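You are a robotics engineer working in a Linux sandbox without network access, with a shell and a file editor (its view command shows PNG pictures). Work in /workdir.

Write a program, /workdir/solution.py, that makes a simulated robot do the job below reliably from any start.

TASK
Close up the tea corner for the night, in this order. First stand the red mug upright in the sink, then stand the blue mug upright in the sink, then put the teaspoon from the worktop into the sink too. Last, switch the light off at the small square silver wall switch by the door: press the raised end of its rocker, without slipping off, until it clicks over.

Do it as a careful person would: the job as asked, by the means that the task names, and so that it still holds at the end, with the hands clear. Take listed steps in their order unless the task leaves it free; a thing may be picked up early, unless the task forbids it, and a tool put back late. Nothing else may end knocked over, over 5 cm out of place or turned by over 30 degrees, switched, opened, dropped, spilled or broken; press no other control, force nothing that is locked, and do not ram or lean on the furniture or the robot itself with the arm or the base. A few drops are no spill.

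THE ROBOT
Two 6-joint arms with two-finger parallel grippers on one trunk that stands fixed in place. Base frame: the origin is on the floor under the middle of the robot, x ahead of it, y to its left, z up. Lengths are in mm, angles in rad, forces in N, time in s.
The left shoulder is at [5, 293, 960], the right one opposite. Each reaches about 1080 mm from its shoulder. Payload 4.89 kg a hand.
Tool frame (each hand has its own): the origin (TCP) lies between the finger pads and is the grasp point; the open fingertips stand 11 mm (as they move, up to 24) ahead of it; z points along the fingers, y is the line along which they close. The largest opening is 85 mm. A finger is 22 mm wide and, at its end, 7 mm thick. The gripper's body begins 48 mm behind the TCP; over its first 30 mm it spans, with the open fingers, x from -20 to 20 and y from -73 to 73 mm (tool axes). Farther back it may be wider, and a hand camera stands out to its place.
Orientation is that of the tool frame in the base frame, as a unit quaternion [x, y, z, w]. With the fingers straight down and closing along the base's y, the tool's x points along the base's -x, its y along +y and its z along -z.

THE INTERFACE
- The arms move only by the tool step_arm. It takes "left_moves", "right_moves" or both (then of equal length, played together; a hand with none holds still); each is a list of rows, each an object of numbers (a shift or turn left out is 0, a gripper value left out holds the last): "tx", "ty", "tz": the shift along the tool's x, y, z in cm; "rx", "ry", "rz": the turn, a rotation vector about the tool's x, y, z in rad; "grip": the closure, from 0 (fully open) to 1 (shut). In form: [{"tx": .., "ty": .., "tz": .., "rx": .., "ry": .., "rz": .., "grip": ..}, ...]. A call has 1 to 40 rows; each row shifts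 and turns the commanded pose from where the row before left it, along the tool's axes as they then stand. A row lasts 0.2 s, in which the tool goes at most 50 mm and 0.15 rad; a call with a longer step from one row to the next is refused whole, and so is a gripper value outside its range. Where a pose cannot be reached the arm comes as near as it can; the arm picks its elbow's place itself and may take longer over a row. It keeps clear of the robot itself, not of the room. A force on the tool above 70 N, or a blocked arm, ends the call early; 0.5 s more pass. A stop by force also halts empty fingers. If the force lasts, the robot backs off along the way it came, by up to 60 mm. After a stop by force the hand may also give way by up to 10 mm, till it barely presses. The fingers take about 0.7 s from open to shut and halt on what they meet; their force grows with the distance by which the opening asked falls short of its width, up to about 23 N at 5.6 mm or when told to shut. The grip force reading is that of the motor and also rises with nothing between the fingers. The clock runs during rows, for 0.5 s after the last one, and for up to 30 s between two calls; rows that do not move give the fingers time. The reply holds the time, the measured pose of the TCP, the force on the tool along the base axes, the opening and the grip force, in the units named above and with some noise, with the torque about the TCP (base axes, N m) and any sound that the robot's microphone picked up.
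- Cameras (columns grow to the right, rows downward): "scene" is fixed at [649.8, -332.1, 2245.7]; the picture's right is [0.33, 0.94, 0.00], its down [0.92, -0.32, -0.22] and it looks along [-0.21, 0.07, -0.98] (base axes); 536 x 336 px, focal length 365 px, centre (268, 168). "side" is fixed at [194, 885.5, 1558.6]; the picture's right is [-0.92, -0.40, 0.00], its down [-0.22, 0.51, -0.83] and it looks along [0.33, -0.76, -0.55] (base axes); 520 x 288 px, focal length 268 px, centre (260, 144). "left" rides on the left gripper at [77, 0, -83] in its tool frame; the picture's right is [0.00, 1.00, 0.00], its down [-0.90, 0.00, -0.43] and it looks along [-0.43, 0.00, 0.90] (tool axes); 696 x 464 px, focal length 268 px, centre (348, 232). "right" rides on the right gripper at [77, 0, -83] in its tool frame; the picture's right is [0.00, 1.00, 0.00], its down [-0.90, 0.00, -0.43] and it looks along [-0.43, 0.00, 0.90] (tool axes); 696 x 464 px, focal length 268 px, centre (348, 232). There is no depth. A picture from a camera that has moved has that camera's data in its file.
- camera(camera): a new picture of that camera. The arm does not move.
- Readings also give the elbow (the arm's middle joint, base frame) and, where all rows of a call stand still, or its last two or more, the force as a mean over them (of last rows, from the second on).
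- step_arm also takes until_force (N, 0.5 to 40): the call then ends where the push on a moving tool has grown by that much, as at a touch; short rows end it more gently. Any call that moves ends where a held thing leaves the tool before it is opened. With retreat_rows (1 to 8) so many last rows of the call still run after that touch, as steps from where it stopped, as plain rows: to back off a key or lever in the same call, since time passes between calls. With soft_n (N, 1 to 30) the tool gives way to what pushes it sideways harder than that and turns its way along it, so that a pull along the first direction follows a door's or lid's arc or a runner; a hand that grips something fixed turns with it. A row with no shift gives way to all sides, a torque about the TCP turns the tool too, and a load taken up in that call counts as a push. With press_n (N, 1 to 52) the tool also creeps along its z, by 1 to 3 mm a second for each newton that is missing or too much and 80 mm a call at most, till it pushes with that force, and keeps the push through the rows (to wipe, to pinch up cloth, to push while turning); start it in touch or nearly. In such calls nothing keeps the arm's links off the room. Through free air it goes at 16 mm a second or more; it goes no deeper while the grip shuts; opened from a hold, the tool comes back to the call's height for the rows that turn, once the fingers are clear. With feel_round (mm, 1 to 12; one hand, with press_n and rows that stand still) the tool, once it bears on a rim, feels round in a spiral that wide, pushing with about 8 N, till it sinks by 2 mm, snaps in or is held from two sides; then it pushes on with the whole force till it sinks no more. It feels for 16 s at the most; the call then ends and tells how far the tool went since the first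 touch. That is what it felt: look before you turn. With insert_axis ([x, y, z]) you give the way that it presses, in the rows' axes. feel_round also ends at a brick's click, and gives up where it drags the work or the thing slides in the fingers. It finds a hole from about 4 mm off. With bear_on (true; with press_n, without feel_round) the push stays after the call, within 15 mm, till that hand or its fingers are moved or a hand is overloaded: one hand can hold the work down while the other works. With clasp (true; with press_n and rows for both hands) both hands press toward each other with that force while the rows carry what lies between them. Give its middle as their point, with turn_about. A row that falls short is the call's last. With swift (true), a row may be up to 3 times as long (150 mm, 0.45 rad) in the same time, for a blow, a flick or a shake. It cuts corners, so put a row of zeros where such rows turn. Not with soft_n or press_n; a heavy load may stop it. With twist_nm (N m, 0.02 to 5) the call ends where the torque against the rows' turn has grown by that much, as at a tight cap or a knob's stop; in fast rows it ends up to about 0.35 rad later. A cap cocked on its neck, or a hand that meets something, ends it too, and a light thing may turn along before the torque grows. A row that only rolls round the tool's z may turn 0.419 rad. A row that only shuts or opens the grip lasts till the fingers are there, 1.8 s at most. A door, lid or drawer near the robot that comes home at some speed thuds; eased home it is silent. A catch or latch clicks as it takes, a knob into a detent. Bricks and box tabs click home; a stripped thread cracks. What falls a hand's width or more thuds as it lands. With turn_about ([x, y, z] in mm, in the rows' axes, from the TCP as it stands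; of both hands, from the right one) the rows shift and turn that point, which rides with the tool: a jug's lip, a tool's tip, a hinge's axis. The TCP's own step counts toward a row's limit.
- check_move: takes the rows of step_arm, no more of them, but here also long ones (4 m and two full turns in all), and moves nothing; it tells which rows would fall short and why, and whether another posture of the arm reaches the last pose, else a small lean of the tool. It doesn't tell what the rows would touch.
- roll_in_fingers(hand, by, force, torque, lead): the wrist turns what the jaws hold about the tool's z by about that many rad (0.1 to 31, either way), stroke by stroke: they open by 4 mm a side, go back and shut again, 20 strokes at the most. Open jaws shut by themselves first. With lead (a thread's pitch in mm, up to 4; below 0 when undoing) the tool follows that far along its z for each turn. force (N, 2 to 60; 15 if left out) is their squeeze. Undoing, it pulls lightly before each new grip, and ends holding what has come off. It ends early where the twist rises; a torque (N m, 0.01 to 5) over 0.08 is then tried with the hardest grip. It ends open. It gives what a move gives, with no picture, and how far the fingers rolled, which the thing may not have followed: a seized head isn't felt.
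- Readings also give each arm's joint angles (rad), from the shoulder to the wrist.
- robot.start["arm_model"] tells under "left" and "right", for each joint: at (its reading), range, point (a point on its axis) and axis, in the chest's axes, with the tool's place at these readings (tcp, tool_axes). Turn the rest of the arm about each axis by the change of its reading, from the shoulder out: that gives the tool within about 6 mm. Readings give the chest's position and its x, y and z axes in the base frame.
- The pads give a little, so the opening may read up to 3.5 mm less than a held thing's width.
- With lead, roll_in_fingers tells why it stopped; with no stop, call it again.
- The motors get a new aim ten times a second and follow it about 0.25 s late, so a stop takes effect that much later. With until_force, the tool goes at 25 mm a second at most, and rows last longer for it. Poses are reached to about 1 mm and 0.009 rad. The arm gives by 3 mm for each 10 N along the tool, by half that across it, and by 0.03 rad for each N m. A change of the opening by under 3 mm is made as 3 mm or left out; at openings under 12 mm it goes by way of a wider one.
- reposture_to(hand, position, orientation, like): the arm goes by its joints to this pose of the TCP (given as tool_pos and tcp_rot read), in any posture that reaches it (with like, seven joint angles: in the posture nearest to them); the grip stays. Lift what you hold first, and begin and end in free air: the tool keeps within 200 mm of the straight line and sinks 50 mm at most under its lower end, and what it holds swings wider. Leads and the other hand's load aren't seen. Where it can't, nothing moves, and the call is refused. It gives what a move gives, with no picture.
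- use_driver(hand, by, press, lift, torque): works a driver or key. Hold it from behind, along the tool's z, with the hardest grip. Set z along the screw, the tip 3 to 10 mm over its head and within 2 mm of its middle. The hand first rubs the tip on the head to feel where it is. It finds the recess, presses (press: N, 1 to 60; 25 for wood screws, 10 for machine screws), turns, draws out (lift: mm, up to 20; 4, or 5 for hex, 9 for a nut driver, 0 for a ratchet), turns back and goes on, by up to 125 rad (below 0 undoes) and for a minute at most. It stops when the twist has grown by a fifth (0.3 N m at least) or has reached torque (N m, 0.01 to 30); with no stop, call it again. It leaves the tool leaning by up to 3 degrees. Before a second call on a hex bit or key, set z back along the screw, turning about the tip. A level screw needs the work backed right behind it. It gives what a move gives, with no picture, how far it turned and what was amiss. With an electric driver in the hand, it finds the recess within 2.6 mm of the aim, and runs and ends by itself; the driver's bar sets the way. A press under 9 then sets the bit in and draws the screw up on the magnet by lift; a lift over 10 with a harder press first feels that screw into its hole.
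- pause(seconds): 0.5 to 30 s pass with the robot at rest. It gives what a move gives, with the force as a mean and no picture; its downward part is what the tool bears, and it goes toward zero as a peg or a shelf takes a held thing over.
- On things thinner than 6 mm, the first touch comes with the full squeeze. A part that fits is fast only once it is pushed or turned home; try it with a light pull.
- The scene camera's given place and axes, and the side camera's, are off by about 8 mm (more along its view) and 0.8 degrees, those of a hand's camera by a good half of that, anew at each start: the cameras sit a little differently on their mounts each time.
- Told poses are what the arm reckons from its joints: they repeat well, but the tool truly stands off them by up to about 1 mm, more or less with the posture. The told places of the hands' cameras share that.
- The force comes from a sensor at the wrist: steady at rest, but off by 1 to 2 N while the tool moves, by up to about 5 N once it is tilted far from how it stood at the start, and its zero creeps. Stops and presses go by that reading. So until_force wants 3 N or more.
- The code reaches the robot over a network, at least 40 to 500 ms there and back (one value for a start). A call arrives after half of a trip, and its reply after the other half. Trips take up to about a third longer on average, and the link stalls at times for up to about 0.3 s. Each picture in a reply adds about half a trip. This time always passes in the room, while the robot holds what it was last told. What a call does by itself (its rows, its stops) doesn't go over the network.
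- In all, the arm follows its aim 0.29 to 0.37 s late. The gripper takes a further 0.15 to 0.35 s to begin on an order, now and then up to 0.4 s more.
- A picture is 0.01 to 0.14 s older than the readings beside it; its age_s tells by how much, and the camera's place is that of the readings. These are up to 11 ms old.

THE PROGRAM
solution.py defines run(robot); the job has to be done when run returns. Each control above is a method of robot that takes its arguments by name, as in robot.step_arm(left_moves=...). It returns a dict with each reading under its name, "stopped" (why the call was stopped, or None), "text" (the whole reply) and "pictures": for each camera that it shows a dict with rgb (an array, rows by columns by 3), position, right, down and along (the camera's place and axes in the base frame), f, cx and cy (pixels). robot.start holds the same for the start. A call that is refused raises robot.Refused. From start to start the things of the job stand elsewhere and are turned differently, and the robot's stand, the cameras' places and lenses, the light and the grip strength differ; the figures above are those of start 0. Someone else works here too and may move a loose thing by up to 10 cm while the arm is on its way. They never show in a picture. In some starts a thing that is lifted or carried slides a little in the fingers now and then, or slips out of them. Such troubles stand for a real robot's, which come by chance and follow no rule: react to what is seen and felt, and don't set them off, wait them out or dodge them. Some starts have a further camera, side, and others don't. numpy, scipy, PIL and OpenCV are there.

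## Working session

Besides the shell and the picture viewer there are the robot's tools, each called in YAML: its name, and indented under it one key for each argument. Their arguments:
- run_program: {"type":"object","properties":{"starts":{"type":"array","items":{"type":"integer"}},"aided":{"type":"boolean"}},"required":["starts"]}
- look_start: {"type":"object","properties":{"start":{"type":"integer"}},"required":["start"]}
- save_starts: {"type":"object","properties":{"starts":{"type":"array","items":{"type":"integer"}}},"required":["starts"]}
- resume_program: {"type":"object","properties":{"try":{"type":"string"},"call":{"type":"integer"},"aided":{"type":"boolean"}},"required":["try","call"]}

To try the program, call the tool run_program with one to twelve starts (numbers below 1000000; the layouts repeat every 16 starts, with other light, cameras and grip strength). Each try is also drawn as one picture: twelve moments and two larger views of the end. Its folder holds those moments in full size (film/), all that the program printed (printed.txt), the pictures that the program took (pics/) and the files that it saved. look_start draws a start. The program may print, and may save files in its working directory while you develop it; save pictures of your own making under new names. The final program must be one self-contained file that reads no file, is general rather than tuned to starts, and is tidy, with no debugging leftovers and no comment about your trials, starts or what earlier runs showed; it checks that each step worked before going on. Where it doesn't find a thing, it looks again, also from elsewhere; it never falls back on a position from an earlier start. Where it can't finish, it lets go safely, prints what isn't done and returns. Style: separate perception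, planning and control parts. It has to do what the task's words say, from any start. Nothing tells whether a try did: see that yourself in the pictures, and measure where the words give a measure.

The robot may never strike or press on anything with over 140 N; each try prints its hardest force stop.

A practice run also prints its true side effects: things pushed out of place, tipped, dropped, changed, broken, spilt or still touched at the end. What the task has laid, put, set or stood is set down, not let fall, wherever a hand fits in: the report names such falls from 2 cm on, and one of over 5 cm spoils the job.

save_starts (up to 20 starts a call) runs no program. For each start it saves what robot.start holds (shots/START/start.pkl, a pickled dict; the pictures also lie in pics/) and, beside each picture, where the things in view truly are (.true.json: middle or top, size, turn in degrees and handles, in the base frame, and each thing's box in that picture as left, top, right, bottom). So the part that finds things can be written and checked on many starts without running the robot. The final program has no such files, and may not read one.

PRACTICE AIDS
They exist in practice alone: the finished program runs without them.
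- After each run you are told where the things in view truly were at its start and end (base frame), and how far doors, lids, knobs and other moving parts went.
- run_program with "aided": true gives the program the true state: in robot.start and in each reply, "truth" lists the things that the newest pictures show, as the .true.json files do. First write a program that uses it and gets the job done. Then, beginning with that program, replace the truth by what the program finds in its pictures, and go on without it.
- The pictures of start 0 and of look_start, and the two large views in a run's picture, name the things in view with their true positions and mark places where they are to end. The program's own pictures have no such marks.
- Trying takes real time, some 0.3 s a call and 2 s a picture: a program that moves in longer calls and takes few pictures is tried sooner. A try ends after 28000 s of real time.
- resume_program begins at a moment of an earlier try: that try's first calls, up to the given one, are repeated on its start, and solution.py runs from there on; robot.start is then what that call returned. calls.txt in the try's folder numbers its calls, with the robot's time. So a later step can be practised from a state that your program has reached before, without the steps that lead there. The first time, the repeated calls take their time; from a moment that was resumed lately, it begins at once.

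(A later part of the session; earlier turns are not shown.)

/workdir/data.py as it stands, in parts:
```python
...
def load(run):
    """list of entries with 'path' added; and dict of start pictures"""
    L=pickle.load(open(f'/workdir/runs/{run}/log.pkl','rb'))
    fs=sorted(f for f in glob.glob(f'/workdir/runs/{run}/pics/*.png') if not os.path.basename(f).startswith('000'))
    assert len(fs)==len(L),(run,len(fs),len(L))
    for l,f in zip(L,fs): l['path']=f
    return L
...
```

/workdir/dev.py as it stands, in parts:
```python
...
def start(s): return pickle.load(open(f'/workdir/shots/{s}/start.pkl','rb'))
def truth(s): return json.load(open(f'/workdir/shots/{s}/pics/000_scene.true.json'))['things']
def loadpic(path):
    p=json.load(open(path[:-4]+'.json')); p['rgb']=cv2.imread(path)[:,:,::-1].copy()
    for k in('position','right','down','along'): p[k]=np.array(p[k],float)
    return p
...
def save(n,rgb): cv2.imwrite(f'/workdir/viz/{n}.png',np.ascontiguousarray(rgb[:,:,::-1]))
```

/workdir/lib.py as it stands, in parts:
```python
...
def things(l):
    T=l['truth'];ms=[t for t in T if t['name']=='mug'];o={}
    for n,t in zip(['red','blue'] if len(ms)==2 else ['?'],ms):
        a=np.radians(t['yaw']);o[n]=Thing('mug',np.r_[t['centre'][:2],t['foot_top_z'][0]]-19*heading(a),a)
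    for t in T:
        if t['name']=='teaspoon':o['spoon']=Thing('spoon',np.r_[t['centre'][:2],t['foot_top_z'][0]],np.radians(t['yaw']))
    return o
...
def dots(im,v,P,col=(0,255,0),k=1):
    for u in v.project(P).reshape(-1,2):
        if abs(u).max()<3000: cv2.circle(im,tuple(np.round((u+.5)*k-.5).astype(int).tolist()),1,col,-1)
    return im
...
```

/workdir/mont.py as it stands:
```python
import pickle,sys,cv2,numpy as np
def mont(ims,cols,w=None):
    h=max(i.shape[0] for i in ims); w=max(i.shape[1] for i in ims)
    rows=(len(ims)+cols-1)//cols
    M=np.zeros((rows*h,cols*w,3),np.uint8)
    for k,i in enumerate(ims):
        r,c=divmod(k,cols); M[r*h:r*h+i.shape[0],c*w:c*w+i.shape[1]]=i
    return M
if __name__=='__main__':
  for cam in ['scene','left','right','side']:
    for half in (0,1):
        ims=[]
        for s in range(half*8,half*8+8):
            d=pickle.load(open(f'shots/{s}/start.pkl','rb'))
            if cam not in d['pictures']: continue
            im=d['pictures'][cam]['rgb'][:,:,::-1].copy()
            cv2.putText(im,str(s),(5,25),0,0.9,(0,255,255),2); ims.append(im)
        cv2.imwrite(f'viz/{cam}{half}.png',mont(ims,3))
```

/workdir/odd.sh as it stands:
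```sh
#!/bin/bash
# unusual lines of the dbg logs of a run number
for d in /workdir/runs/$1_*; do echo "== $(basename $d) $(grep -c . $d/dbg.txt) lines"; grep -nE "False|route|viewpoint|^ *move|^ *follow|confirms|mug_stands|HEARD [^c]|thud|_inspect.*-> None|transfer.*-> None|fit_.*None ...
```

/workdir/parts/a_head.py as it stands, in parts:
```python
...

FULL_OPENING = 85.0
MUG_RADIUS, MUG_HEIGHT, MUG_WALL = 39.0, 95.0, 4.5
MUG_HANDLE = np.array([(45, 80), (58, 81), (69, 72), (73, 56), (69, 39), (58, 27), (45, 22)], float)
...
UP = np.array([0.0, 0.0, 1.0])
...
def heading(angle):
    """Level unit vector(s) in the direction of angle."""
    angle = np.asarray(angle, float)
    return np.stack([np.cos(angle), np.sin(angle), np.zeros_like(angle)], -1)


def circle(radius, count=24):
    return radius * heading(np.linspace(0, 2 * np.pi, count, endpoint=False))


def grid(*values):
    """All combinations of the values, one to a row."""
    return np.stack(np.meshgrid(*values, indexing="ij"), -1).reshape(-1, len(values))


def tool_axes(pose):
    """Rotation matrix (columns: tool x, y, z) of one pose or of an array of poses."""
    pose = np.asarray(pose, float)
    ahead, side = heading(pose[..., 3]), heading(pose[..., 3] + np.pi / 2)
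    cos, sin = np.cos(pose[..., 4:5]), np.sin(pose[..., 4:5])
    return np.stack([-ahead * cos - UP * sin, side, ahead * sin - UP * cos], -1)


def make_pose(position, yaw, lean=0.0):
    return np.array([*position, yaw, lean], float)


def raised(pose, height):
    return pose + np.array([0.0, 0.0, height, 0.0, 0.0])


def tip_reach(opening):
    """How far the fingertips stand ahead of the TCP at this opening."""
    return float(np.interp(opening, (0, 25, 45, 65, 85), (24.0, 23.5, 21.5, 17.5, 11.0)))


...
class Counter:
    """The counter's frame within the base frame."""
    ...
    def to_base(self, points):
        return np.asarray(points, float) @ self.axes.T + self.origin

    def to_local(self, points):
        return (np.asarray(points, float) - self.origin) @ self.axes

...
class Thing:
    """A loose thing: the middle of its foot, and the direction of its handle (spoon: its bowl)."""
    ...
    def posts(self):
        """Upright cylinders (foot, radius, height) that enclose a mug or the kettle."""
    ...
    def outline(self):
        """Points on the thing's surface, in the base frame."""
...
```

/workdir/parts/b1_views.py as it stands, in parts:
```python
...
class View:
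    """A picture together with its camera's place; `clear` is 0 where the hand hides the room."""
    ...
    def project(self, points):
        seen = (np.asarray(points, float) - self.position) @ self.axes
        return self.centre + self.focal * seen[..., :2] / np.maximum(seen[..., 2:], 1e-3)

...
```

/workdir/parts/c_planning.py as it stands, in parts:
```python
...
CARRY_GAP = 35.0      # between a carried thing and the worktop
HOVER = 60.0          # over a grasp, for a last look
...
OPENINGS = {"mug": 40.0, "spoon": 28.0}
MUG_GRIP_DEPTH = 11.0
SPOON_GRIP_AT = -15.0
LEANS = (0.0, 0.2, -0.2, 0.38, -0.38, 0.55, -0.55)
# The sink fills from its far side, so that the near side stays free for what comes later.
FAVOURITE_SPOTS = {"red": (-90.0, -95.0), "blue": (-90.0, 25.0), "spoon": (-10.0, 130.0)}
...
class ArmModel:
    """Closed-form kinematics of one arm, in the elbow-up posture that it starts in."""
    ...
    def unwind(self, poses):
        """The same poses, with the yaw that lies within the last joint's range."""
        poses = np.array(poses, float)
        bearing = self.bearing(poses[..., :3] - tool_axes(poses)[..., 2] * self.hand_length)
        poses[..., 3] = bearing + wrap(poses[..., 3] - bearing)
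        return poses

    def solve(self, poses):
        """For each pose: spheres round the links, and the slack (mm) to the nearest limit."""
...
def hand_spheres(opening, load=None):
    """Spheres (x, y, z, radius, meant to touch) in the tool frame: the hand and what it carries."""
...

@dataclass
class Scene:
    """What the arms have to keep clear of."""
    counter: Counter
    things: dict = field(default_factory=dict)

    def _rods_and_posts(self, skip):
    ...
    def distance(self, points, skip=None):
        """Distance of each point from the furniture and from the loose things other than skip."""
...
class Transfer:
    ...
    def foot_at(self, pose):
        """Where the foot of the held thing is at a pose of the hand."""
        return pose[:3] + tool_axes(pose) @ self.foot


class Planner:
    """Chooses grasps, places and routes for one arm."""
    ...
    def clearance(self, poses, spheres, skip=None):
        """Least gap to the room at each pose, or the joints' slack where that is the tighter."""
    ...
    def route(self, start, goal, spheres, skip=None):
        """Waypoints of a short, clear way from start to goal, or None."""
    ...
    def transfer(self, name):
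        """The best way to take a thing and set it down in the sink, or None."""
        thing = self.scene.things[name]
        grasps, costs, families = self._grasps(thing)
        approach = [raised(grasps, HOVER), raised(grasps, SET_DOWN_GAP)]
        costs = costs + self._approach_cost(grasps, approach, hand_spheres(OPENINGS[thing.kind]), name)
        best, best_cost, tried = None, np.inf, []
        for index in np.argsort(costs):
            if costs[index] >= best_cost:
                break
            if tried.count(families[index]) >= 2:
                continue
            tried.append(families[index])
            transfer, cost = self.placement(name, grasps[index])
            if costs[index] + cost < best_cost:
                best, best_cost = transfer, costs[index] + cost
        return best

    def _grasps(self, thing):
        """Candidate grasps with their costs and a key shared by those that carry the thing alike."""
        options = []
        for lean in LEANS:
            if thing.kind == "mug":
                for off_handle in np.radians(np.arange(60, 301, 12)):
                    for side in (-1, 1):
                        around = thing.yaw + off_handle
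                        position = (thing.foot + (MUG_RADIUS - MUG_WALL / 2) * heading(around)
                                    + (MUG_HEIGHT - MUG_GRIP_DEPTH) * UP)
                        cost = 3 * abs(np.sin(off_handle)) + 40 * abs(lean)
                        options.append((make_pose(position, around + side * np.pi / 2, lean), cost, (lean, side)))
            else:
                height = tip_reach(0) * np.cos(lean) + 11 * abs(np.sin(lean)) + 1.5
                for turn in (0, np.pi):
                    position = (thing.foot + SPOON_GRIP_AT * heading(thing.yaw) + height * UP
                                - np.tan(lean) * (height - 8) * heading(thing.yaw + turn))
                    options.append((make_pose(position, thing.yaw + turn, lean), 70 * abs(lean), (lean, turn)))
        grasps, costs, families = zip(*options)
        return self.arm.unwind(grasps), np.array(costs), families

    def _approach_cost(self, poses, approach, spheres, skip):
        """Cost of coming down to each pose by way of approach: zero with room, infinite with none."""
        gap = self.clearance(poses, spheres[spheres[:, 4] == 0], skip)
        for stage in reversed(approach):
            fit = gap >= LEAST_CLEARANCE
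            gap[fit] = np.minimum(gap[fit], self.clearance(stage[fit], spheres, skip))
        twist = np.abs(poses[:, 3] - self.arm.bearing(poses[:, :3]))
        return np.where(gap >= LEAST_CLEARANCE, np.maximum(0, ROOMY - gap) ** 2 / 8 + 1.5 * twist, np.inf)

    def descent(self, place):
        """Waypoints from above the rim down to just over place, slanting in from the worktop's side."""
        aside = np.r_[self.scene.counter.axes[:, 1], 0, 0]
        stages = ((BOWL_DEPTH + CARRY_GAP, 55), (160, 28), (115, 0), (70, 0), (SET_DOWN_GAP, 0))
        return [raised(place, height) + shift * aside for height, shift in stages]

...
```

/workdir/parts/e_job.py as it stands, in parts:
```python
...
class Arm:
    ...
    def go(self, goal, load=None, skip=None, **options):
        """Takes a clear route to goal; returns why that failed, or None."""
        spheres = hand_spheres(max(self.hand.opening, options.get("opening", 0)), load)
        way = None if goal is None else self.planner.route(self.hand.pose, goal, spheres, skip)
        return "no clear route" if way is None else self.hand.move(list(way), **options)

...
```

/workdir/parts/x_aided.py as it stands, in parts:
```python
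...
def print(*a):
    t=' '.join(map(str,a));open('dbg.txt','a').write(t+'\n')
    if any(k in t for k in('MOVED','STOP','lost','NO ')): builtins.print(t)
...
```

run_program:
  starts: [0,1,2,3,4,5]
  aided: true

```text
start 0: the program ran to its end; ended at 184 s after 111 calls; force stops 0; side effects: none; picture: runs/012_start0/film.png
truly, at the start (base frame, mm): mug middle [478.0, 242.0, 957.0], turned 35.0 degrees; sink bowl inside top [711.0, -105.0, 740.0], turned -90.0 degrees; mug middle [685.0, 287.0, 957.0], turned 160.0 degrees; teaspoon middle [493.0, 508.0, 917.0], turned 78.0 degrees; door light switch rocker middle [510.0, -836.0, 1243.0], turned to 7.0 degrees (shut -7.0, open 7.0)
truly, at the end (base frame, mm): mug middle [625.0, -218.0, 787.0], turned -71.0 degrees; sink bowl inside top [711.0, -105.0, 740.0], turned -90.0 degrees; mug middle [606.0, -73.0, 787.0], turned 143.0 degrees; teaspoon middle [699.0, 19.0, 747.0], turned 2.0 degrees; door light switch rocker middle [510.0, -836.0, 1243.0], turned to -7.0 degrees (shut -7.0, open 7.0)
truly, parts that move: door light switch rocker turns from -7 (shut) to 7 (open) degrees: 7 at the start, -7 to 7 on the way, -7 at the end; kettle lid turns from 0 (shut) to 82 (open) degrees: -0 at the start, -0 to -0 on the way, -0 at the end; kettle switch turns from 0 (shut) to 14 (open) degrees: 0 at the start, 0 to 0 on the way, 0 at the end; tap spout turns from 0 (shut) to 60 (open) degrees: 0 at the start, 0 to 0 on the way, 0 at the end; tap lever turns from 0 (shut) to 40 (open) degrees: 0 at the start, 0 to 0 on the way, 0 at the end; top tea counter drawer slides from 0 (shut) to 475 (open) mm: 0 at the start, 0 to 0 on the way, 0 at the end; second tea counter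 drawer slides from 0 (shut) to 475 (open) mm: 0 at the start, 0 to 0 on the way, 0 at the end; right tea counter sink cupboard door turns from 0 (shut) to 94 (open) degrees: 0 at the start, 0 to 0 on the way, 0 at the end
Both mugs stand in the sink, the teaspoon lies in it, and the light is off.

start 1: the program ran to its end; ended at 179 s after 106 calls; force stops 0; side effects: none; picture: runs/012_start1/film.png
truly, at the start (base frame, mm): mug middle [559.0, 218.0, 957.0], turned -147.0 degrees; sink bowl inside top [811.0, -155.0, 740.0], turned -90.0 degrees; mug middle [794.0, 159.0, 957.0], turned -95.0 degrees; teaspoon middle [657.0, 459.0, 917.0], turned 145.0 degrees; door light switch rocker middle [610.0, -886.0, 1243.0], turned to 7.0 degrees (shut -7.0, open 7.0)
truly, at the end (base frame, mm): mug middle [732.0, -244.0, 787.0], turned -140.0 degrees; sink bowl inside top [811.0, -155.0, 740.0], turned -90.0 degrees; mug middle [712.0, -143.0, 787.0], turned -130.0 degrees; teaspoon middle [802.0, -31.0, 747.0], turned 160.0 degrees; door light switch rocker middle [610.0, -886.0, 1243.0], turned to -7.0 degrees (shut -7.0, open 7.0)
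truly, parts that move: door light switch rocker turns from -7 (shut) to 7 (open) degrees: 7 at the start, -7 to 7 on the way, -7 at the end; kettle lid turns from 0 (shut) to 82 (open) degrees: -0 at the start, -0 to -0 on the way, -0 at the end; kettle switch turns from 0 (shut) to 14 (open) degrees: 0 at the start, 0 to 0 on the way, 0 at the end; tap spout turns from 0 (shut) to 60 (open) degrees: 0 at the start, 0 to 0 on the way, 0 at the end; tap lever turns from 0 (shut) to 40 (open) degrees: 0 at the start, 0 to 0 on the way, 0 at the end; top tea counter drawer slides from 0 (shut) to 475 (open) mm: 0 at the start, 0 to 0 on the way, 0 at the end; second tea counter drawer slides from 0 (shut) to 475 (open) mm: 0 at the start, 0 to 0 on the way, 0 at the end; third tea counter drawer slides from 0 (shut) to 475 (open) mm: 0 at the start, 0 to 0 on the way, 0 at the end
Both mugs stand in the sink, the teaspoon lies in it, and the light is off.

start 2: the program ran to its end; ended at 206 s after 107 calls; force stops 0; side effects: none; picture: runs/012_start2/film.png
truly, at the start (base frame, mm): mug middle [479.0, 129.0, 957.0], turned 34.0 degrees; sink bowl inside top [711.0, -205.0, 740.0], turned -90.0 degrees; mug middle [726.0, 143.0, 957.0], turned 112.0 degrees; teaspoon middle [490.0, 355.0, 917.0], turned -18.0 degrees; door light switch rocker middle [510.0, -936.0, 1243.0], turned to 7.0 degrees (shut -7.0, open 7.0)
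truly, at the end (base frame, mm): mug middle [641.0, -311.0, 787.0], turned -26.0 degrees; sink bowl inside top [711.0, -205.0, 740.0], turned -90.0 degrees; mug middle [610.0, -173.0, 787.0], turned 143.0 degrees; teaspoon middle [720.0, -81.0, 747.0], turned 0.0 degrees; door light switch rocker middle [510.0, -936.0, 1243.0], turned to -7.0 degrees (shut -7.0, open 7.0)
truly, parts that move: door light switch rocker turns from -7 (shut) to 7 (open) degrees: 7 at the start, -7 to 7 on the way, -7 at the end; kettle lid turns from 0 (shut) to 82 (open) degrees: -0 at the start, -0 to -0 on the way, -0 at the end; kettle switch turns from 0 (shut) to 14 (open) degrees: 0 at the start, 0 to 0 on the way, 0 at the end; tap spout turns from 0 (shut) to 60 (open) degrees: 0 at the start, 0 to 0 on the way, 0 at the end; tap lever turns from 0 (shut) to 40 (open) degrees: 0 at the start, 0 to 0 on the way, 0 at the end; top tea counter drawer slides from 0 (shut) to 475 (open) mm: 0 at the start, 0 to 0 on the way, 0 at the end; right tea counter sink cupboard door turns from 0 (shut) to 94 (open) degrees: 0 at the start, 0 to 0 on the way, 0 at the end; second tea counter drawer slides from 0 (shut) to 475 (open) mm: 0 at the start, 0 to 0 on the way, 0 at the end
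Both mugs stand in the sink, the teaspoon lies in it, and the light is off.

start 3: the program ran to its end; ended at 206 s after 114 calls; force stops 0; side effects: none; picture: runs/012_start3/film.png
truly, at the start (base frame, mm): mug middle [546.0, 135.0, 957.0], turned -126.0 degrees; sink bowl inside top [711.0, -205.0, 740.0], turned -90.0 degrees; mug middle [720.0, 169.0, 957.0], turned 62.0 degrees; teaspoon middle [420.0, 243.0, 917.0], turned -96.0 degrees; door light switch rocker middle [510.0, -936.0, 1243.0], turned to 7.0 degrees (shut -7.0, open 7.0)
truly, at the end (base frame, mm): mug middle [634.0, -315.0, 787.0], turned -124.0 degrees; sink bowl inside top [711.0, -205.0, 740.0], turned -90.0 degrees; mug middle [640.0, -188.0, 787.0], turned -28.0 degrees; teaspoon middle [718.0, -80.0, 747.0], turned -21.0 degrees; door light switch rocker middle [510.0, -936.0, 1243.0], turned to -7.0 degrees (shut -7.0, open 7.0)
truly, parts that move: door light switch rocker turns from -7 (shut) to 7 (open) degrees: 7 at the start, -7 to 7 on the way, -7 at the end; kettle lid turns from 0 (shut) to 82 (open) degrees: -0 at the start, -0 to -0 on the way, -0 at the end; kettle switch turns from 0 (shut) to 14 (open) degrees: 0 at the start, 0 to 0 on the way, 0 at the end; tap spout turns from 0 (shut) to 60 (open) degrees: 0 at the start, 0 to 0 on the way, 0 at the end; tap lever turns from 0 (shut) to 40 (open) degrees: 0 at the start, 0 to 0 on the way, 0 at the end; top tea counter drawer slides from 0 (shut) to 475 (open) mm: 0 at the start, 0 to 0 on the way, 0 at the end; second tea counter drawer slides from 0 (shut) to 475 (open) mm: 0 at the start, 0 to 0 on the way, 0 at the end; left tea counter sink cupboard door turns from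 0 (shut) to 94 (open) degrees: 0 at the start, 0 to 0 on the way, 0 at the end
Both mugs stand in the sink, the teaspoon lies in it, and the light is off.

start 4: the program ran to its end; ended at 77 s after 34 calls; force stops 0; side effects: none; picture: runs/012_start4/film.png
truly, at the start (base frame, mm): mug middle [517.0, 363.0, 957.0], turned 164.0 degrees; sink bowl inside top [761.0, -205.0, 740.0], turned -90.0 degrees; mug middle [879.0, 123.0, 957.0], turned 103.0 degrees; teaspoon middle [498.0, 89.0, 917.0], turned 68.0 degrees; door light switch rocker middle [560.0, -936.0, 1243.0], turned to 7.0 degrees (shut -7.0, open 7.0)
truly, at the end (base frame, mm): mug middle [672.0, -305.0, 787.0], turned 96.0 degrees; sink bowl inside top [761.0, -205.0, 740.0], turned -90.0 degrees; mug middle [965.0, 166.0, 957.0], turned 112.0 degrees; teaspoon middle [498.0, 89.0, 917.0], turned 68.0 degrees; door light switch rocker middle [560.0, -936.0, 1243.0], turned to 7.0 degrees (shut -7.0, open 7.0)
truly, parts that move: door light switch rocker turns from -7 (shut) to 7 (open) degrees: 7 at the start, 7 to 7 on the way, 7 at the end; kettle lid turns from 0 (shut) to 82 (open) degrees: -0 at the start, -0 to -0 on the way, -0 at the end; kettle switch turns from 0 (shut) to 14 (open) degrees: 0 at the start, 0 to 0 on the way, 0 at the end; tap spout turns from 0 (shut) to 60 (open) degrees: 0 at the start, 0 to 0 on the way, 0 at the end; tap lever turns from 0 (shut) to 40 (open) degrees: 0 at the start, 0 to 0 on the way, 0 at the end; top tea counter drawer slides from 0 (shut) to 475 (open) mm: 0 at the start, 0 to 0 on the way, 0 at the end; second tea counter drawer slides from 0 (shut) to 475 (open) mm: 0 at the start, 0 to 0 on the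 way, 0 at the end; right tea counter sink cupboard door turns from 0 (shut) to 94 (open) degrees: 0 at the start, 0 to 0 on the way, 0 at the end
Stopped: there is no room to take the blue mug and set it down. Not done: putting the blue mug into the sink; putting the teaspoon into the sink; switching the light off.

start 5: the program ran to its end; ended at 124 s after 60 calls; force stops 0; side effects: mug blue tipped; mug blue was dropped, not set down; mug was let fall 21 cm into its place; picture: runs/012_start5/film.png
truly, at the start (base frame, mm): mug middle [547.0, 215.0, 957.0], turned 76.0 degrees; sink bowl inside top [811.0, -155.0, 740.0], turned -90.0 degrees; mug middle [942.0, 176.0, 957.0], turned 73.0 degrees; teaspoon middle [549.0, 388.0, 917.0], turned 156.0 degrees; door light switch rocker middle [610.0, -886.0, 1243.0], turned to 7.0 degrees (shut -7.0, open 7.0)
truly, at the end (base frame, mm): mug middle [721.0, -238.0, 787.0], turned -21.0 degrees; sink bowl inside top [811.0, -155.0, 740.0], turned -90.0 degrees; mug middle [859.0, -1.0, 771.0], turned 122.0 degrees; teaspoon middle [549.0, 388.0, 917.0], turned 156.0 degrees; door light switch rocker middle [610.0, -886.0, 1243.0], turned to 7.0 degrees (shut -7.0, open 7.0)
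truly, parts that move: door light switch rocker turns from -7 (shut) to 7 (open) degrees: 7 at the start, 7 to 7 on the way, 7 at the end; kettle lid turns from 0 (shut) to 82 (open) degrees: -0 at the start, -0 to -0 on the way, -0 at the end; kettle switch turns from 0 (shut) to 14 (open) degrees: 0 at the start, 0 to 0 on the way, 0 at the end; tap spout turns from 0 (shut) to 60 (open) degrees: 0 at the start, 0 to 0 on the way, 0 at the end; tap lever turns from 0 (shut) to 40 (open) degrees: 0 at the start, 0 to 0 on the way, 0 at the end; top tea counter drawer slides from 0 (shut) to 475 (open) mm: 0 at the start, 0 to 0 on the way, 0 at the end; right tea counter sink cupboard door turns from 0 (shut) to 94 (open) degrees: 0 at the start, 0 to 0 on the way, 0 at the end
Stopped: the blue mug was not found. Not done: putting the blue mug into the sink; putting the teaspoon into the sink; switching the light off.
```

```bash
cd /workdir; ./odd.sh 012
```

```text
== 012_start0 82 lines
10:_reach red -> False | [ 459.3  268.3 1052.9] o40.0 f[ 0.1  0.1 -0.3]
49:   SIM drop ['spoon', 2, 0.2] 4 20
50:   SIM at [539.  387.3 969.5] 0.0
51:  follow -> the held thing left the tool | [539.  387.3 969.5] o0.0 f[-0.4  0.2 -0.2]
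52: move -> the held thing left the tool | [539.  387.3 969.5] o0.0 f[-0.4  0.2 -0.2]
53: _is_holding -> False | [539.  387.3 969.6] o0.0 f[-0.2  0.3 -0.4]
56:_carry spoon -> False | [ 535.1  275.8 1232.6] o84.8 f[-0.8  0.4  0.5]
== 012_start1 76 lines
43:   SIM drop ['spoon', 2, 0.6] 11 19
44:   SIM at [761.2 177.6 968.9] 0.0
45:  follow -> the held thing left the tool | [761.2 177.6 968.9] o0.0 f[0.2 0.2 0.2]
46: move -> the held thing left the tool | [761.2 177.6 968.9] o0.0 f[0.2 0.2 0.2]
47: _is_holding -> False | [761.2 177.6 968.9] o0.0 f[-0.1  0.   0.2]
50:_carry spoon -> False | [ 635.6  224.8 1231.8] o85.2 f[ 0.   0.2 -0.8]
== 012_start2 75 lines
14:   SIM drop ['red', 2, 0.3] 5 18
15:   SIM at [ 527.2   27.6 1029.8] 4.0
16:  follow -> the held thing left the tool | [ 527.2   27.6 1029.8] o4.0 f[0.4 0.2 0.7]
17: move -> the held thing left the tool | [ 527.2   27.6 1029.8] o4.0 f[0.4 0.2 0.7]
21:_carry red -> False | [ 463.3  154.5 1053.1] o31.9 f[-0.5  0.  -0.4]
== 012_start3 83 lines
13:   SIM drop ['red', 1, 0.9] 2 3
14:   SIM at [ 581.3  177.4 1028.3] 5.3
15:  follow -> the held thing left the tool | [ 581.3  177.4 1028.3] o5.3 f[ 0.8  0.  -0.9]
16: move -> the held thing left the tool | [ 581.3  177.4 1028.3] o5.3 f[ 0.8  0.  -0.9]
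20:_carry red -> False | [ 581.1  176.8 1052.3] o32.0 f[-0.4  0.1 -0.7]
56: confirms -> False 
57:_take spoon -> False | [424.1 255.  994.3] o27.6 f[-0.7  0.4 -0.6]
== 012_start4 28 lines
24:_reach blue -> False | [ 847.5  116.3 1054.5] o40.0 f[ 0.1 -0.2  0.9]
28:transfer blue -> None 
== 012_start5 32 lines
27:   SIM drop ['blue', 2, 0.5] 7 15
28:   HEARD thud 79.9
29:   SIM at [ 827.8   55.8 1029. ] 0.0
30:  follow -> the held thing left the tool | [ 827.8   55.8 1029. ] o0.0 f[-0.5 -0.1 -1.2]
31: move -> the held thing left the tool | [ 827.8   55.8 1029. ] o0.0 f[-0.5 -0.1 -1.2]
32: _is_holding -> False | [ 827.8   55.8 1028.9] o0.0 f[-0.4  0.3 -1.1]
```

```bash
cd /workdir
cat tplan.py | head -40; python - <<'E'
import glob,re,numpy as np
for f in sorted(glob.glob('/workdir/runs/01*/dbg.txt')):
    last={}
    for l in open(f):
        if 'SIM' in l: break
        m=re.search(r'_observe (\w+) -> \w+@\[\s*([-\d.]+)\s+([-\d.]+)\s+([-\d.]+)\s*\]/(\S+)',l)
        if m and float(m[4])>850 and m[5]!='None':
            p=np.array([float(m[2]),float(m[3]),float(m[5])])
            if m[1] in last and np.linalg.norm((p-last[m[1]])[:2])>15: d=p-last[m[1]];print(f.split('/')[3],m[1],last[m[1]],np.round(d),round(np.hypot(*d[:2])))
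            last[m[1]]=p
E
```

```text
import time,sys
exec(open('parts/a_head.py').read()+open('parts/c_planning.py').read())
import dev
np.set_printoptions(precision=2,suppress=True,linewidth=150)
def scene_of(s):
    T=dev.truth(s);c=Counter(np.array(T[1]['top'])+[0,0,170],0.)
    sc=Scene(c)
    for n,t in zip(['red','blue'],[T[0],T[2]]):
        a=np.radians(t['yaw']);sc.things[n]=Thing('mug',np.r_[t['centre'][:2],910]-19*heading(a),a)
    sc.things['spoon']=Thing('spoon',np.r_[T[3]['centre'][:2],910],np.radians(T[3]['yaw']))
    sc.things['kettle']=Thing('kettle',c.to_base([55,603,0]),-np.pi/2)
    return sc
if __name__=='__main__':
  d=dev.start(0)
  for side in('left','right'):
    A=ArmModel(d,side);
    print(A.solve(np.array([[*d[side+'_tool_pos'],0,0]]))[0][0,[0,8,12,15]].round().tolist())
  for s in range(16):
    d=dev.start(s);sc=scene_of(s);P=Planner(ArmModel(d,'left'),sc)
    for n in('red','blue','spoon'):
        t=time.time();T=P.transfer(n);t=time.time()-t
        if T is None: print(s,n,'NONE');continue
        th=sc.things[n];foot=T.place[:3]+tool_axes(T.place)@((th.foot-T.grasp[:3])@tool_axes(T.grasp))
        sp=hand_spheres(6,T.load);t2=time.time()
        way=P.route(raised(T.grasp,CARRY_GAP),P.descent(T.place)[0],sp,n);t2=time.time()-t2
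        g=P.clearance(subdivide(np.vstack([raised(T.grasp,CARRY_GAP),way]),10,.05),sp,n).min() if way is not None else -99
        h=hand_spheres(40);h=h[h[:,4]==0]
        print(s,n,'grasp',T.grasp[3:],'spot',sc.counter.to_local(foot)[:2].round(),'yaw %.2f'%T.place[3],'clear %.0f %.0f route %.0f'%(P.clearance(T.grasp,h,n)[0],P.clearance(T.place,h,n)[0],g),None if way is None else (len(way),round(way[:,2].max()-T.grasp[2])),'t %.1f %.1f'%(t,t2))
        sc.things[n]=Thing(th.kind,foot,th.yaw+T.place[3]-T.grasp[3])
010_start34 red [464.1 118.5  32. ] [ 62.  51. -16.] 80
010_start35 red [558.  147.5 232. ] [ 1. 75. -8.] 75
010_start36 spoon [497.7  89.6  68. ] [27. 71.  0.] 76
010_start38 blue [733.4 175.5 184. ] [97.  3.  4.] 97
010_start39 red [638.9 279.  232. ] [72. -8.  0.] 73
010_start40 red [459.5 293.8 304. ] [92. -3.  4.] 92
011_start49 red [574.7 226.9 212. ] [ 71. -24.   4.] 75
011_start50 red [464.6 118.6  32. ] [54. 32.  4.] 63
011_start52 spoon [497.4  87.8  67. ] [30. 71.  0.] 77
012_start0 red [463.1 231.2  36. ] [81.  2.  0.] 81
012_start4 blue [883.8 105.8 104. ] [87. 44.  8.] 98
```

```bash
cd /workdir; cat > tdisp.py <<'E'
"""Offline: can every displaced thing be planned for?  usage: tdisp.py layouts names ndir"""
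import time,sys,copy,pickle
exec(open('parts/a_head.py').read()+open('parts/c_planning.py').read())
import dev
np.set_printoptions(precision=2,suppress=True,linewidth=150)
def scene_of(s):
    T=dev.truth(s);c=Counter(np.array(T[1]['top'])+[0,0,170],0.)
    sc=Scene(c)
    for n,t in zip(['red','blue'],[T[0],T[2]]):
        a=np.radians(t['yaw']);sc.things[n]=Thing('mug',np.r_[t['centre'][:2],910]-19*heading(a),a)
    sc.things['spoon']=Thing('spoon',np.r_[T[3]['centre'][:2],910],np.radians(T[3]['yaw']))
    sc.things['kettle']=Thing('kettle',c.to_base([55,603,0]),-np.pi/2)
    return sc
def valid(sc,n):
    th=sc.things[n];o=th.outline();l=sc.counter.to_local(o)
    if l[:,0].min()<-320 or l[:,0].max()>300 or l[:,1].min()<255: return False
    o=o.copy();o[:,2]=np.maximum(o[:,2],925);others=[t for k,t in sc.things.items() if k!=n]
    for t in others:
        for f,r,h in t.posts():
            if (np.linalg.norm((o-f)[:,:2],axis=1)-r).min()<3: return False
        if t.kind=='spoon' and np.linalg.norm((t.outline()-th.foot)[:,:2],axis=1).min()<45: return False
    return True
def apply(sc,n,T):
    th=sc.things[n];sc.things[n]=Thing(th.kind,T.foot_at(T.place),th.yaw+T.place[3]-T.grasp[3])
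def check(P,n):
    sc=P.scene;T=P.transfer(n)
    if T is None: return None,'NONE'
    if P.route(raised(T.grasp,CARRY_GAP),P.descent(T.place)[0],hand_spheres(7,T.load),n) is None: return T,'NOROUTE'
    if P.route(np.array([*sc.counter.to_base((-150,380,330)),0,0]),raised(T.grasp,HOVER),hand_spheres(40)) is None: return T,'NOAPPROACH'
    return T,None
if __name__=='__main__':
  cases=[];names=sys.argv[2].split(',');nd=int(sys.argv[3])
  for s in eval(sys.argv[1]):
    sc=scene_of(s);P=Planner(ArmModel(dev.start(s),'left'),sc);tot=0;t0=time.time()
    for n in('red','blue','spoon'):
        th=sc.things[n]
        for k in range(nd if n in names else 0):
            sc.things[n]=Thing(th.kind,th.foot+(100,70)[k%2]*heading(2*np.pi*k/nd),th.yaw+(.25,-.25,0)[k%3])
            if not valid(sc,n): continue
            tot+=1;T,why=check(P,n)
            if why: print(s,n,why,'dir',round(360*k/nd),sc.counter.to_local(sc.things[n].foot)[:2].round(),'base',sc.things[n].foot[:2].round(),'yaw',round(57.3*sc.things[n].yaw),flush=True);cases.append((s,n,why,copy.deepcopy(sc)))
        sc.things[n]=th;apply(sc,n,P.transfer(n))
    print('layout',s,tot,'cases %.0f s'%(time.time()-t0),flush=True)
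  pickle.dump([(s,n,w,{k:(t.kind,t.foot,t.yaw) for k,t in c.things.items()}) for s,n,w,c in cases],open('cache/fail_%d.pkl'%eval(sys.argv[1])[0],'wb'))
E
export OMP_NUM_THREADS=1 OPENBLAS_NUM_THREADS=1; (timeout 560 python tdisp.py "range(0,8)" red,blue,spoon 16 > o1.txt 2>&1 &  timeout 560 python tdisp.py "range(8,16)" red,blue,spoon 16 > o2.txt 2>&1; wait); cat o1.txt o2.txt
```

```text
layout 0 34 cases 10 s
1 spoon NONE dir 315 [-83. 543.] base [728. 388.] yaw 145
layout 1 30 cases 13 s
layout 2 26 cases 10 s
layout 3 26 cases 12 s
4 blue NONE dir 0 [222. 309.] base [983. 104.] yaw 117
4 blue NONE dir 45 [193. 380.] base [954. 175.] yaw 103
layout 4 23 cases 15 s
5 blue NONE dir 0 [225. 313.] base [1036.  158.] yaw 87
5 blue NONE dir 22 [190. 340.] base [1001.  185.] yaw 59
5 blue NONE dir 45 [196. 384.] base [1007.  229.] yaw 73
layout 5 22 cases 10 s
layout 6 31 cases 15 s
7 spoon NONE dir 68 [-86. 590.] base [725. 485.] yaw -86
layout 7 31 cases 11 s
layout 8 30 cases 10 s
layout 9 28 cases 11 s
10 blue NONE dir 0 [235. 349.] base [1046.  194.] yaw -129
10 blue NONE dir 22 [200. 376.] base [1011.  221.] yaw -157
10 blue NONE dir 45 [206. 420.] base [1017.  265.] yaw -143
10 blue NONE dir 68 [162. 414.] base [973. 259.] yaw -129
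10 blue NONE dir 90 [135. 449.] base [946. 294.] yaw -157
10 blue NONE dir 338 [200. 323.] base [1011.  168.] yaw -129
layout 10 30 cases 10 s
layout 11 26 cases 12 s
12 blue NONE dir 0 [192. 373.] base [1003.  168.] yaw 178
12 blue NONE dir 22 [157. 400.] base [968. 195.] yaw 150
12 blue NONE dir 45 [163. 443.] base [974. 238.] yaw 164
12 blue NOAPPROACH dir 68 [119. 437.] base [930. 232.] yaw 178
12 blue NONE dir 315 [163. 302.] base [974.  97.] yaw 164
12 spoon NONE dir 22 [-100.  696.] base [711. 491.] yaw 142
layout 12 30 cases 13 s
layout 13 30 cases 15 s
layout 14 28 cases 14 s
15 blue NONE dir 0 [252. 338.] base [1013.  183.] yaw -156
15 blue NONE dir 22 [216. 365.] base [977. 210.] yaw -184
15 blue NONE dir 45 [222. 409.] base [983. 254.] yaw -170
layout 15 30 cases 8 s
```

```bash
cd /workdir; python - <<'E'
exec(open('parts/a_head.py').read()+open('parts/c_planning.py').read())
import dev
d=dev.start(0);m=d['arm_model']['left'];print(m['range']);print(vars(ArmModel(d,'left')))
E
cat old_explore_base.py | head -40; grep -rhi "collid\|clear of\|itself" runs/00[1-4]*/printed.txt | cut -c1-400 | head -5
```

```text
[[-2.96706, 2.96706], [-1.65806, 1.95477], [0.0, 0.0], [0.03491, 2.86234], [-1.15192, 4.76475], [-2.96706, 2.96706], [-3.05433, 3.05433]]
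{'sign': 1, 'base': array([ 60. , 420. , 959.9]), 'shoulder_offset': np.float64(138.00635), 'forearm_offset': np.float64(6.993179999999995), 'wrist_offset': np.float64(134.0222), 'upper_arm': np.float64(425.0466174522932), 'forearm': np.float64(392.04398244114003), 'wrist_link': np.float64(100.02187419563582), 'hand_length': np.float64(242.12738), 'roll_limit': 3.05433}
import numpy as np, cv2, pickle
from scipy.spatial.transform import Rotation as Rot
DOWN=np.diag([-1.,1,-1])
def rz(a): return Rot.from_rotvec([0,0,a]).as_matrix()
def ry(a): return Rot.from_rotvec([0,a,0]).as_matrix()
def rx(a): return Rot.from_rotvec([a,0,0]).as_matrix()
class Arm:
    def __init__(s,robot,h):
        s.robot=robot;s.h=h;s.upd(robot.start);s.cp,s.cR=s.p,s.R
    def upd(s,r):
        s.r=r;s.p=np.array(r[s.h+'_tool_pos'],float);s.R=Rot.from_quat(r[s.h+'_tcp_rot']).as_matrix()
    def rows(s,p,R,step=40,turn=0.12):
        rv=Rot.from_matrix(s.cR.T@R).as_rotvec();d=np.array(p,float)-s.cp
        n=int(max(1,np.ceil(np.linalg.norm(d)/step),np.ceil(np.linalg.norm(rv)/turn)))
        out=[];Rc=s.cR
        for i in range(n):
            t=Rc.T@d/n/10;w=rv/n
            out.append(dict(tx=t[0],ty=t[1],tz=t[2],rx=w[0],ry=w[1],rz=w[2]));Rc=Rc@Rot.from_rotvec(w).as_matrix()
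        return [{k:float(v) for k,v in o.items()} for o in out]
    def go(s,p,R=None,step=40,grip=None,still=0,**kw):
        R=s.cR if R is None else R
        rows=s.rows(p,R,step)+[{'tx':0.0} for _ in range(still)]
        if grip is not None: rows[0]['grip']=grip
        for i in range(0,len(rows),40):
            r=s.robot.step_arm(**{s.h+'_moves':rows[i:i+40]},**kw);s.upd(r)
            if r['stopped']:break
        s.cp,s.cR=(s.p,s.R) if r['stopped'] else (np.array(p,float),R)
        extra=[(k,r[k]) for k in r if 'left' not in k and 'right' not in k and k not in('stopped','text','time_s','truth','pictures','chest position','chest axes')]
        print(s.h,'go',np.round(p,1),'->',s.p,'rot err %.3f'%np.linalg.norm(Rot.from_matrix(s.R.T@R).as_rotvec()),'F',r[s.h+'_contact_force'],'w',r[s.h+'_grip_width'],r[s.h+'_grip_force'],'stop',r['stopped'],'t',r['time_s'],extra)
        return r
    def grip(s,g):
        r=s.robot.step_arm(**{s.h+'_moves':[{'grip':g}]});s.upd(r)
        print(s.h,'grip',g,r[s.h+'_grip_width'],r[s.h+'_grip_force'],r[s.h+'_contact_force'],r['time_s']);return r
    def look(s):
        r=s.robot.camera(camera=s.h);return r['pictures'][s.h]
```

```bash
cd /workdir; python - <<'E'
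p='parts/c_planning.py'; s=open(p).read()
s=s.replace('''MUG_GRIP_DEPTH = 11.0
SPOON_GRIP_AT = -15.0
LEANS = (0.0, 0.2, -0.2, 0.38, -0.38, 0.55, -0.55)
''','''SPOON_GRIPS = (-15.0, -45.0, 10.0)   # along the spoon from its middle, the best first
LEANS = (0.0, 0.2, -0.2, 0.38, -0.38, 0.55, -0.55, 0.75, -0.75, 0.95, -0.95)
''')
a=s.index('    def _grasps(self, thing):'); b=s.index('    def _approach_cost')
s=s[:a]+s[b:]
s=s.replace('''        grasps, costs, families = self._grasps(thing)
''','''        grasps, costs, families = zip(*(mug_grasps if thing.kind == "mug" else spoon_grasps)(thing))
        grasps = self.arm.unwind(grasps)
''')
s=s.replace('''@dataclass
class Transfer:''','''def mug_grasps(mug):
    """Pinches of the wall at the rim, each with its cost and a key shared by those that carry alike.

    The more the fingers lean, the longer the arc of wall between them, so the less deep they go.
    """
    for lean in LEANS:
        sin, cos = abs(np.sin(lean)), np.cos(lean)
        depth = np.interp(abs(lean), (0.4, 0.95), (11, -1))
        front, rear = tip_reach(0) * sin + HALF_PAD * cos, (depth * sin + HALF_PAD) / cos
        radius = (MUG_RADIUS + np.sqrt((MUG_RADIUS - MUG_WALL) ** 2 - (front + rear) ** 2 / 4)) / 2
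        for off_handle, side in grid(np.radians(np.arange(60, 301, 12)), (-1, 1)):
            around = mug.yaw + off_handle
            yaw = around + side * np.pi / 2
            position = (mug.foot + radius * heading(around) + (MUG_HEIGHT - depth) * UP
                        - np.sign(lean) * (front - rear) / 2 * heading(yaw))
            yield make_pose(position, yaw, lean), 3 * abs(np.sin(off_handle)) + 40 * abs(lean), (lean, side)


def spoon_grasps(spoon):
    """Pinches of the handle with the fingertips just over the surface, listed like a mug's."""
    for lean, along, turn in grid(LEANS, SPOON_GRIPS, (0, np.pi)):
        height = tip_reach(0) * np.cos(lean) + HALF_PAD * abs(np.sin(lean)) + 1.5
        position = (spoon.foot + along * heading(spoon.yaw) + height * UP
                    - np.tan(lean) * (height - 8) * heading(spoon.yaw + turn))
        cost = 70 * abs(lean) + 0.8 * abs(along - SPOON_GRIPS[0])
        yield make_pose(position, spoon.yaw + turn, lean), cost, (lean, along, turn)


@dataclass
class Transfer:''')
open(p,'w').write(s)
p='parts/a_head.py'; s=open(p).read()
s=s.replace('FULL_OPENING = 85.0\n','FULL_OPENING, HALF_PAD = 85.0, 11.0\n').replace('\n\n\n\n\n@dataclass','\n\n\n@dataclass')
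open(p,'w').write(s)
E
cat > rd.sh <<'E'
export OMP_NUM_THREADS=1 OPENBLAS_NUM_THREADS=1; cd /workdir; (timeout 570 python tdisp.py "range(0,8)" $1 $2 > o1.txt 2>&1 &  timeout 570 python tdisp.py "range(8,16)" $1 $2 > o2.txt 2>&1; wait); cat o1.txt o2.txt | grep -v ^layout; grep -h ^layout o1.txt o2.txt | awk '{n+=$3;t+=$5} END {print NR,"layouts",n,"cases",t,"s"}'
E
bash rd.sh red,blue,spoon 24
```

```text
4 blue NONE dir 30 [209. 359.] base [970. 154.] yaw 103
5 blue NONE dir 0 [225. 313.] base [1036.  158.] yaw 87
5 blue NONE dir 30 [212. 363.] base [1023.  208.] yaw 73
7 spoon NONE dir 45 [-64. 574.] base [747. 469.] yaw -86
7 spoon NONE dir 60 [-63. 612.] base [748. 507.] yaw -114
7 spoon NONE dir 75 [-95. 593.] base [716. 488.] yaw -100
10 blue NONE dir 0 [235. 349.] base [1046.  194.] yaw -129
10 blue NONE dir 15 [203. 368.] base [1014.  213.] yaw -157
10 blue NONE dir 30 [222. 399.] base [1033.  244.] yaw -143
10 blue NONE dir 45 [185. 399.] base [996. 244.] yaw -129
10 blue NONE dir 60 [185. 436.] base [996. 281.] yaw -157
10 blue NOAPPROACH dir 75 [153. 417.] base [964. 262.] yaw -143
10 blue NONE dir 90 [135. 449.] base [946. 294.] yaw -129
10 blue NONE dir 330 [222. 299.] base [1033.  144.] yaw -157
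12 blue NONE dir 0 [192. 373.] base [1003.  168.] yaw 178
12 blue NONE dir 30 [179. 423.] base [990. 218.] yaw 164
12 spoon NONE dir 15 [-97. 687.] base [714. 482.] yaw 142
12 spoon NONE dir 315 [-116.  620.] base [695. 415.] yaw 170
15 blue NONE dir 0 [252. 338.] base [1013.  183.] yaw -156
15 blue NONE dir 15 [219. 356.] base [980. 201.] yaw -184
15 blue NONE dir 30 [238. 388.] base [999. 233.] yaw -170
16 layouts 675 cases 284 s
```

```bash
cd /workdir; cat > tfail.py <<'E'
import sys;sys.argv=sys.argv[:1]
exec(open('tdisp.py').read().split("if __name__")[0])
import glob
for f in sorted(glob.glob('cache/fail_*.pkl')):
  for s,n,w,th in pickle.load(open(f,'rb')):
    sc=scene_of(s);sc.things={k:Thing(*v) for k,v in th.items()};P=Planner(ArmModel(dev.start(s),'left'),sc);t=sc.things[n]
    g,c,fam=zip(*(mug_grasps if t.kind=='mug' else spoon_grasps)(t));g=P.arm.unwind(g)
    sp=hand_spheres(OPENINGS[t.kind]);gap=np.min([P.clearance(g,sp[sp[:,4]==0],n),P.clearance(raised(g,30),sp,n),P.clearance(raised(g,60),sp,n)],0)
    i=np.argmax(gap);q=g[i:i+1];links,lr,sl=P.arm.solve(q);hand=q[:,None,:3]+np.einsum('nij,kj->nki',tool_axes(q),sp[:,:3])
    d=sc.distance(np.concatenate([hand,links],1),n)[0]-np.r_[sp[:,3],lr];d[:len(sp)][sp[:,4]==1]=999;j=np.argmin(d)
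    print(s,n,w,sc.counter.to_local(t.foot)[:2].round(),'ok grasps',(gap>6).sum(),sorted(set(g[gap>6,4].tolist())),'best %.0f'%gap[i],g[i,3:],'slack %.0f'%sl[0],'tight',sp[j,:4] if j<len(sp) else 'link%d'%(j-len(sp)),'%.0f'%d[j])
E
python tfail.py
```

```text
4 blue NONE [209. 359.] ok grasps 2 [0.95] best 18 [0.65 0.95] slack 7 tight link10 35
5 blue NONE [225. 313.] ok grasps 1 [0.95] best 19 [0.16 0.95] slack 26 tight link10 19
5 blue NONE [212. 363.] ok grasps 2 [0.95] best 18 [0.75 0.95] slack 7 tight link10 18
7 spoon NONE [-64. 574.] ok grasps 1 [-0.95] best 6 [ 1.65 -0.95] slack 40 tight [  0. -43. -50.  19.] 10
7 spoon NONE [-63. 612.] ok grasps 0 [] best 1 [1.15 0.55] slack 64 tight [  0. -43. -50.  19.] 1
7 spoon NONE [-95. 593.] ok grasps 2 [-0.95, -0.75] best 18 [ 1.4  -0.95] slack 72 tight [  0. -43. -50.  19.] 18
10 blue NONE [235. 349.] ok grasps 0 [] best 0 [0.58 0.95] slack 27 tight link10 0
10 blue NONE [203. 368.] ok grasps 5 [0.95] best 21 [0.5  0.95] slack 23 tight link10 21
10 blue NONE [222. 399.] ok grasps 0 [] best -9 [0.54 0.95] slack 10 tight link10 -9
10 blue NONE [185. 399.] ok grasps 4 [0.95] best 17 [0.79 0.95] slack 6 tight link10 17
10 blue NONE [185. 436.] ok grasps 1 [0.95] best 8 [0.29 0.95] slack 89 tight link10 8
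10 blue NOAPPROACH [153. 417.] ok grasps 9 [0.55, 0.75, 0.95] best 28 [0.33 0.95] slack 77 tight [  0.    51.33 -70.    20.  ] 28
10 blue NONE [135. 449.] ok grasps 2 [0.95] best 17 [0.79 0.95] slack 6 tight link10 17
10 blue NONE [222. 299.] ok grasps 3 [0.95] best 35 [0.5  0.95] slack 30 tight link10 35
12 blue NONE [192. 373.] ok grasps 3 [0.95] best 16 [0.49 0.95] slack 16 tight link10 16
12 blue NONE [179. 423.] ok grasps 1 [0.95] best 9 [0.24 0.95] slack 82 tight link10 9
12 spoon NONE [-97. 687.] ok grasps 14 [0.0, 0.2, 0.38, 0.55, 0.75] best 31 [-0.67  0.55] slack 95 tight [ 80.   0. -92.  29.] 32
12 spoon NONE [-116.  620.] ok grasps 14 [0.0, 0.2, 0.38, 0.55, 0.75] best 31 [-0.17  0.55] slack 147 tight [ 80.   0. -92.  29.] 32
15 blue NONE [252. 338.] ok grasps 2 [0.95] best 16 [0.74 0.95] slack 5 tight link10 23
15 blue NONE [219. 356.] ok grasps 2 [0.95] best 31 [0.66 0.95] slack 12 tight link10 42
15 blue NONE [238. 388.] ok grasps 1 [0.95] best 10 [0.7  0.95] slack 12 tight link10 17
```

```bash
cd /workdir; ls runs/011_start44/pics | head -30; cat > t.py <<'E'
exec(open('lib.py').read())
run='runs/011_start44';L=pickle.load(open(run+'/looks.pkl','rb'));pics=sorted(p for p in glob.glob(run+'/pics/*left.png') if '000_' not in p)
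c=Counter(np.array([811,-205,910.]),0);foot=c.to_base([55,603,0]);ims=[]
for i in (1,4,7):
    v=View(dev.loadpic(pics[i]));v.position,v.axes=L[i]['position'],L[i]['axes'];k=3
    im=cv2.resize(np.clip(v.rgb*1.4,0,255).astype(np.uint8),None,fx=k,fy=k,interpolation=cv2.INTER_CUBIC)
    for r,z in((89,0),(89,25),(80,60),(75,130),(66,200),(89,240)): dots(im,v,foot+circle(r,40)+z*UP,k=k)
    u=(v.project(foot+110*UP)*k).astype(int);u=np.clip(u,280,[696*k-280,464*k-280]);ims.append(im[u[1]-280:u[1]+280,u[0]-280:u[0]+280])
dev.save('k',np.hstack(ims))
E
python t.py
```

```text
000_left.json
000_left.png
000_right.json
000_right.png
000_scene.json
000_scene.png
000_side.json
000_side.png
004_left.json
004_left.png
006_left.json
006_left.png
009_left.json
009_left.png
012_left.json
012_left.png
014_left.json
014_left.png
020_left.json
020_left.png
033_left.json
033_left.png
036_left.json
036_left.png
038_left.json
038_left.png
044_left.json
044_left.png
057_left.json
057_left.png
```

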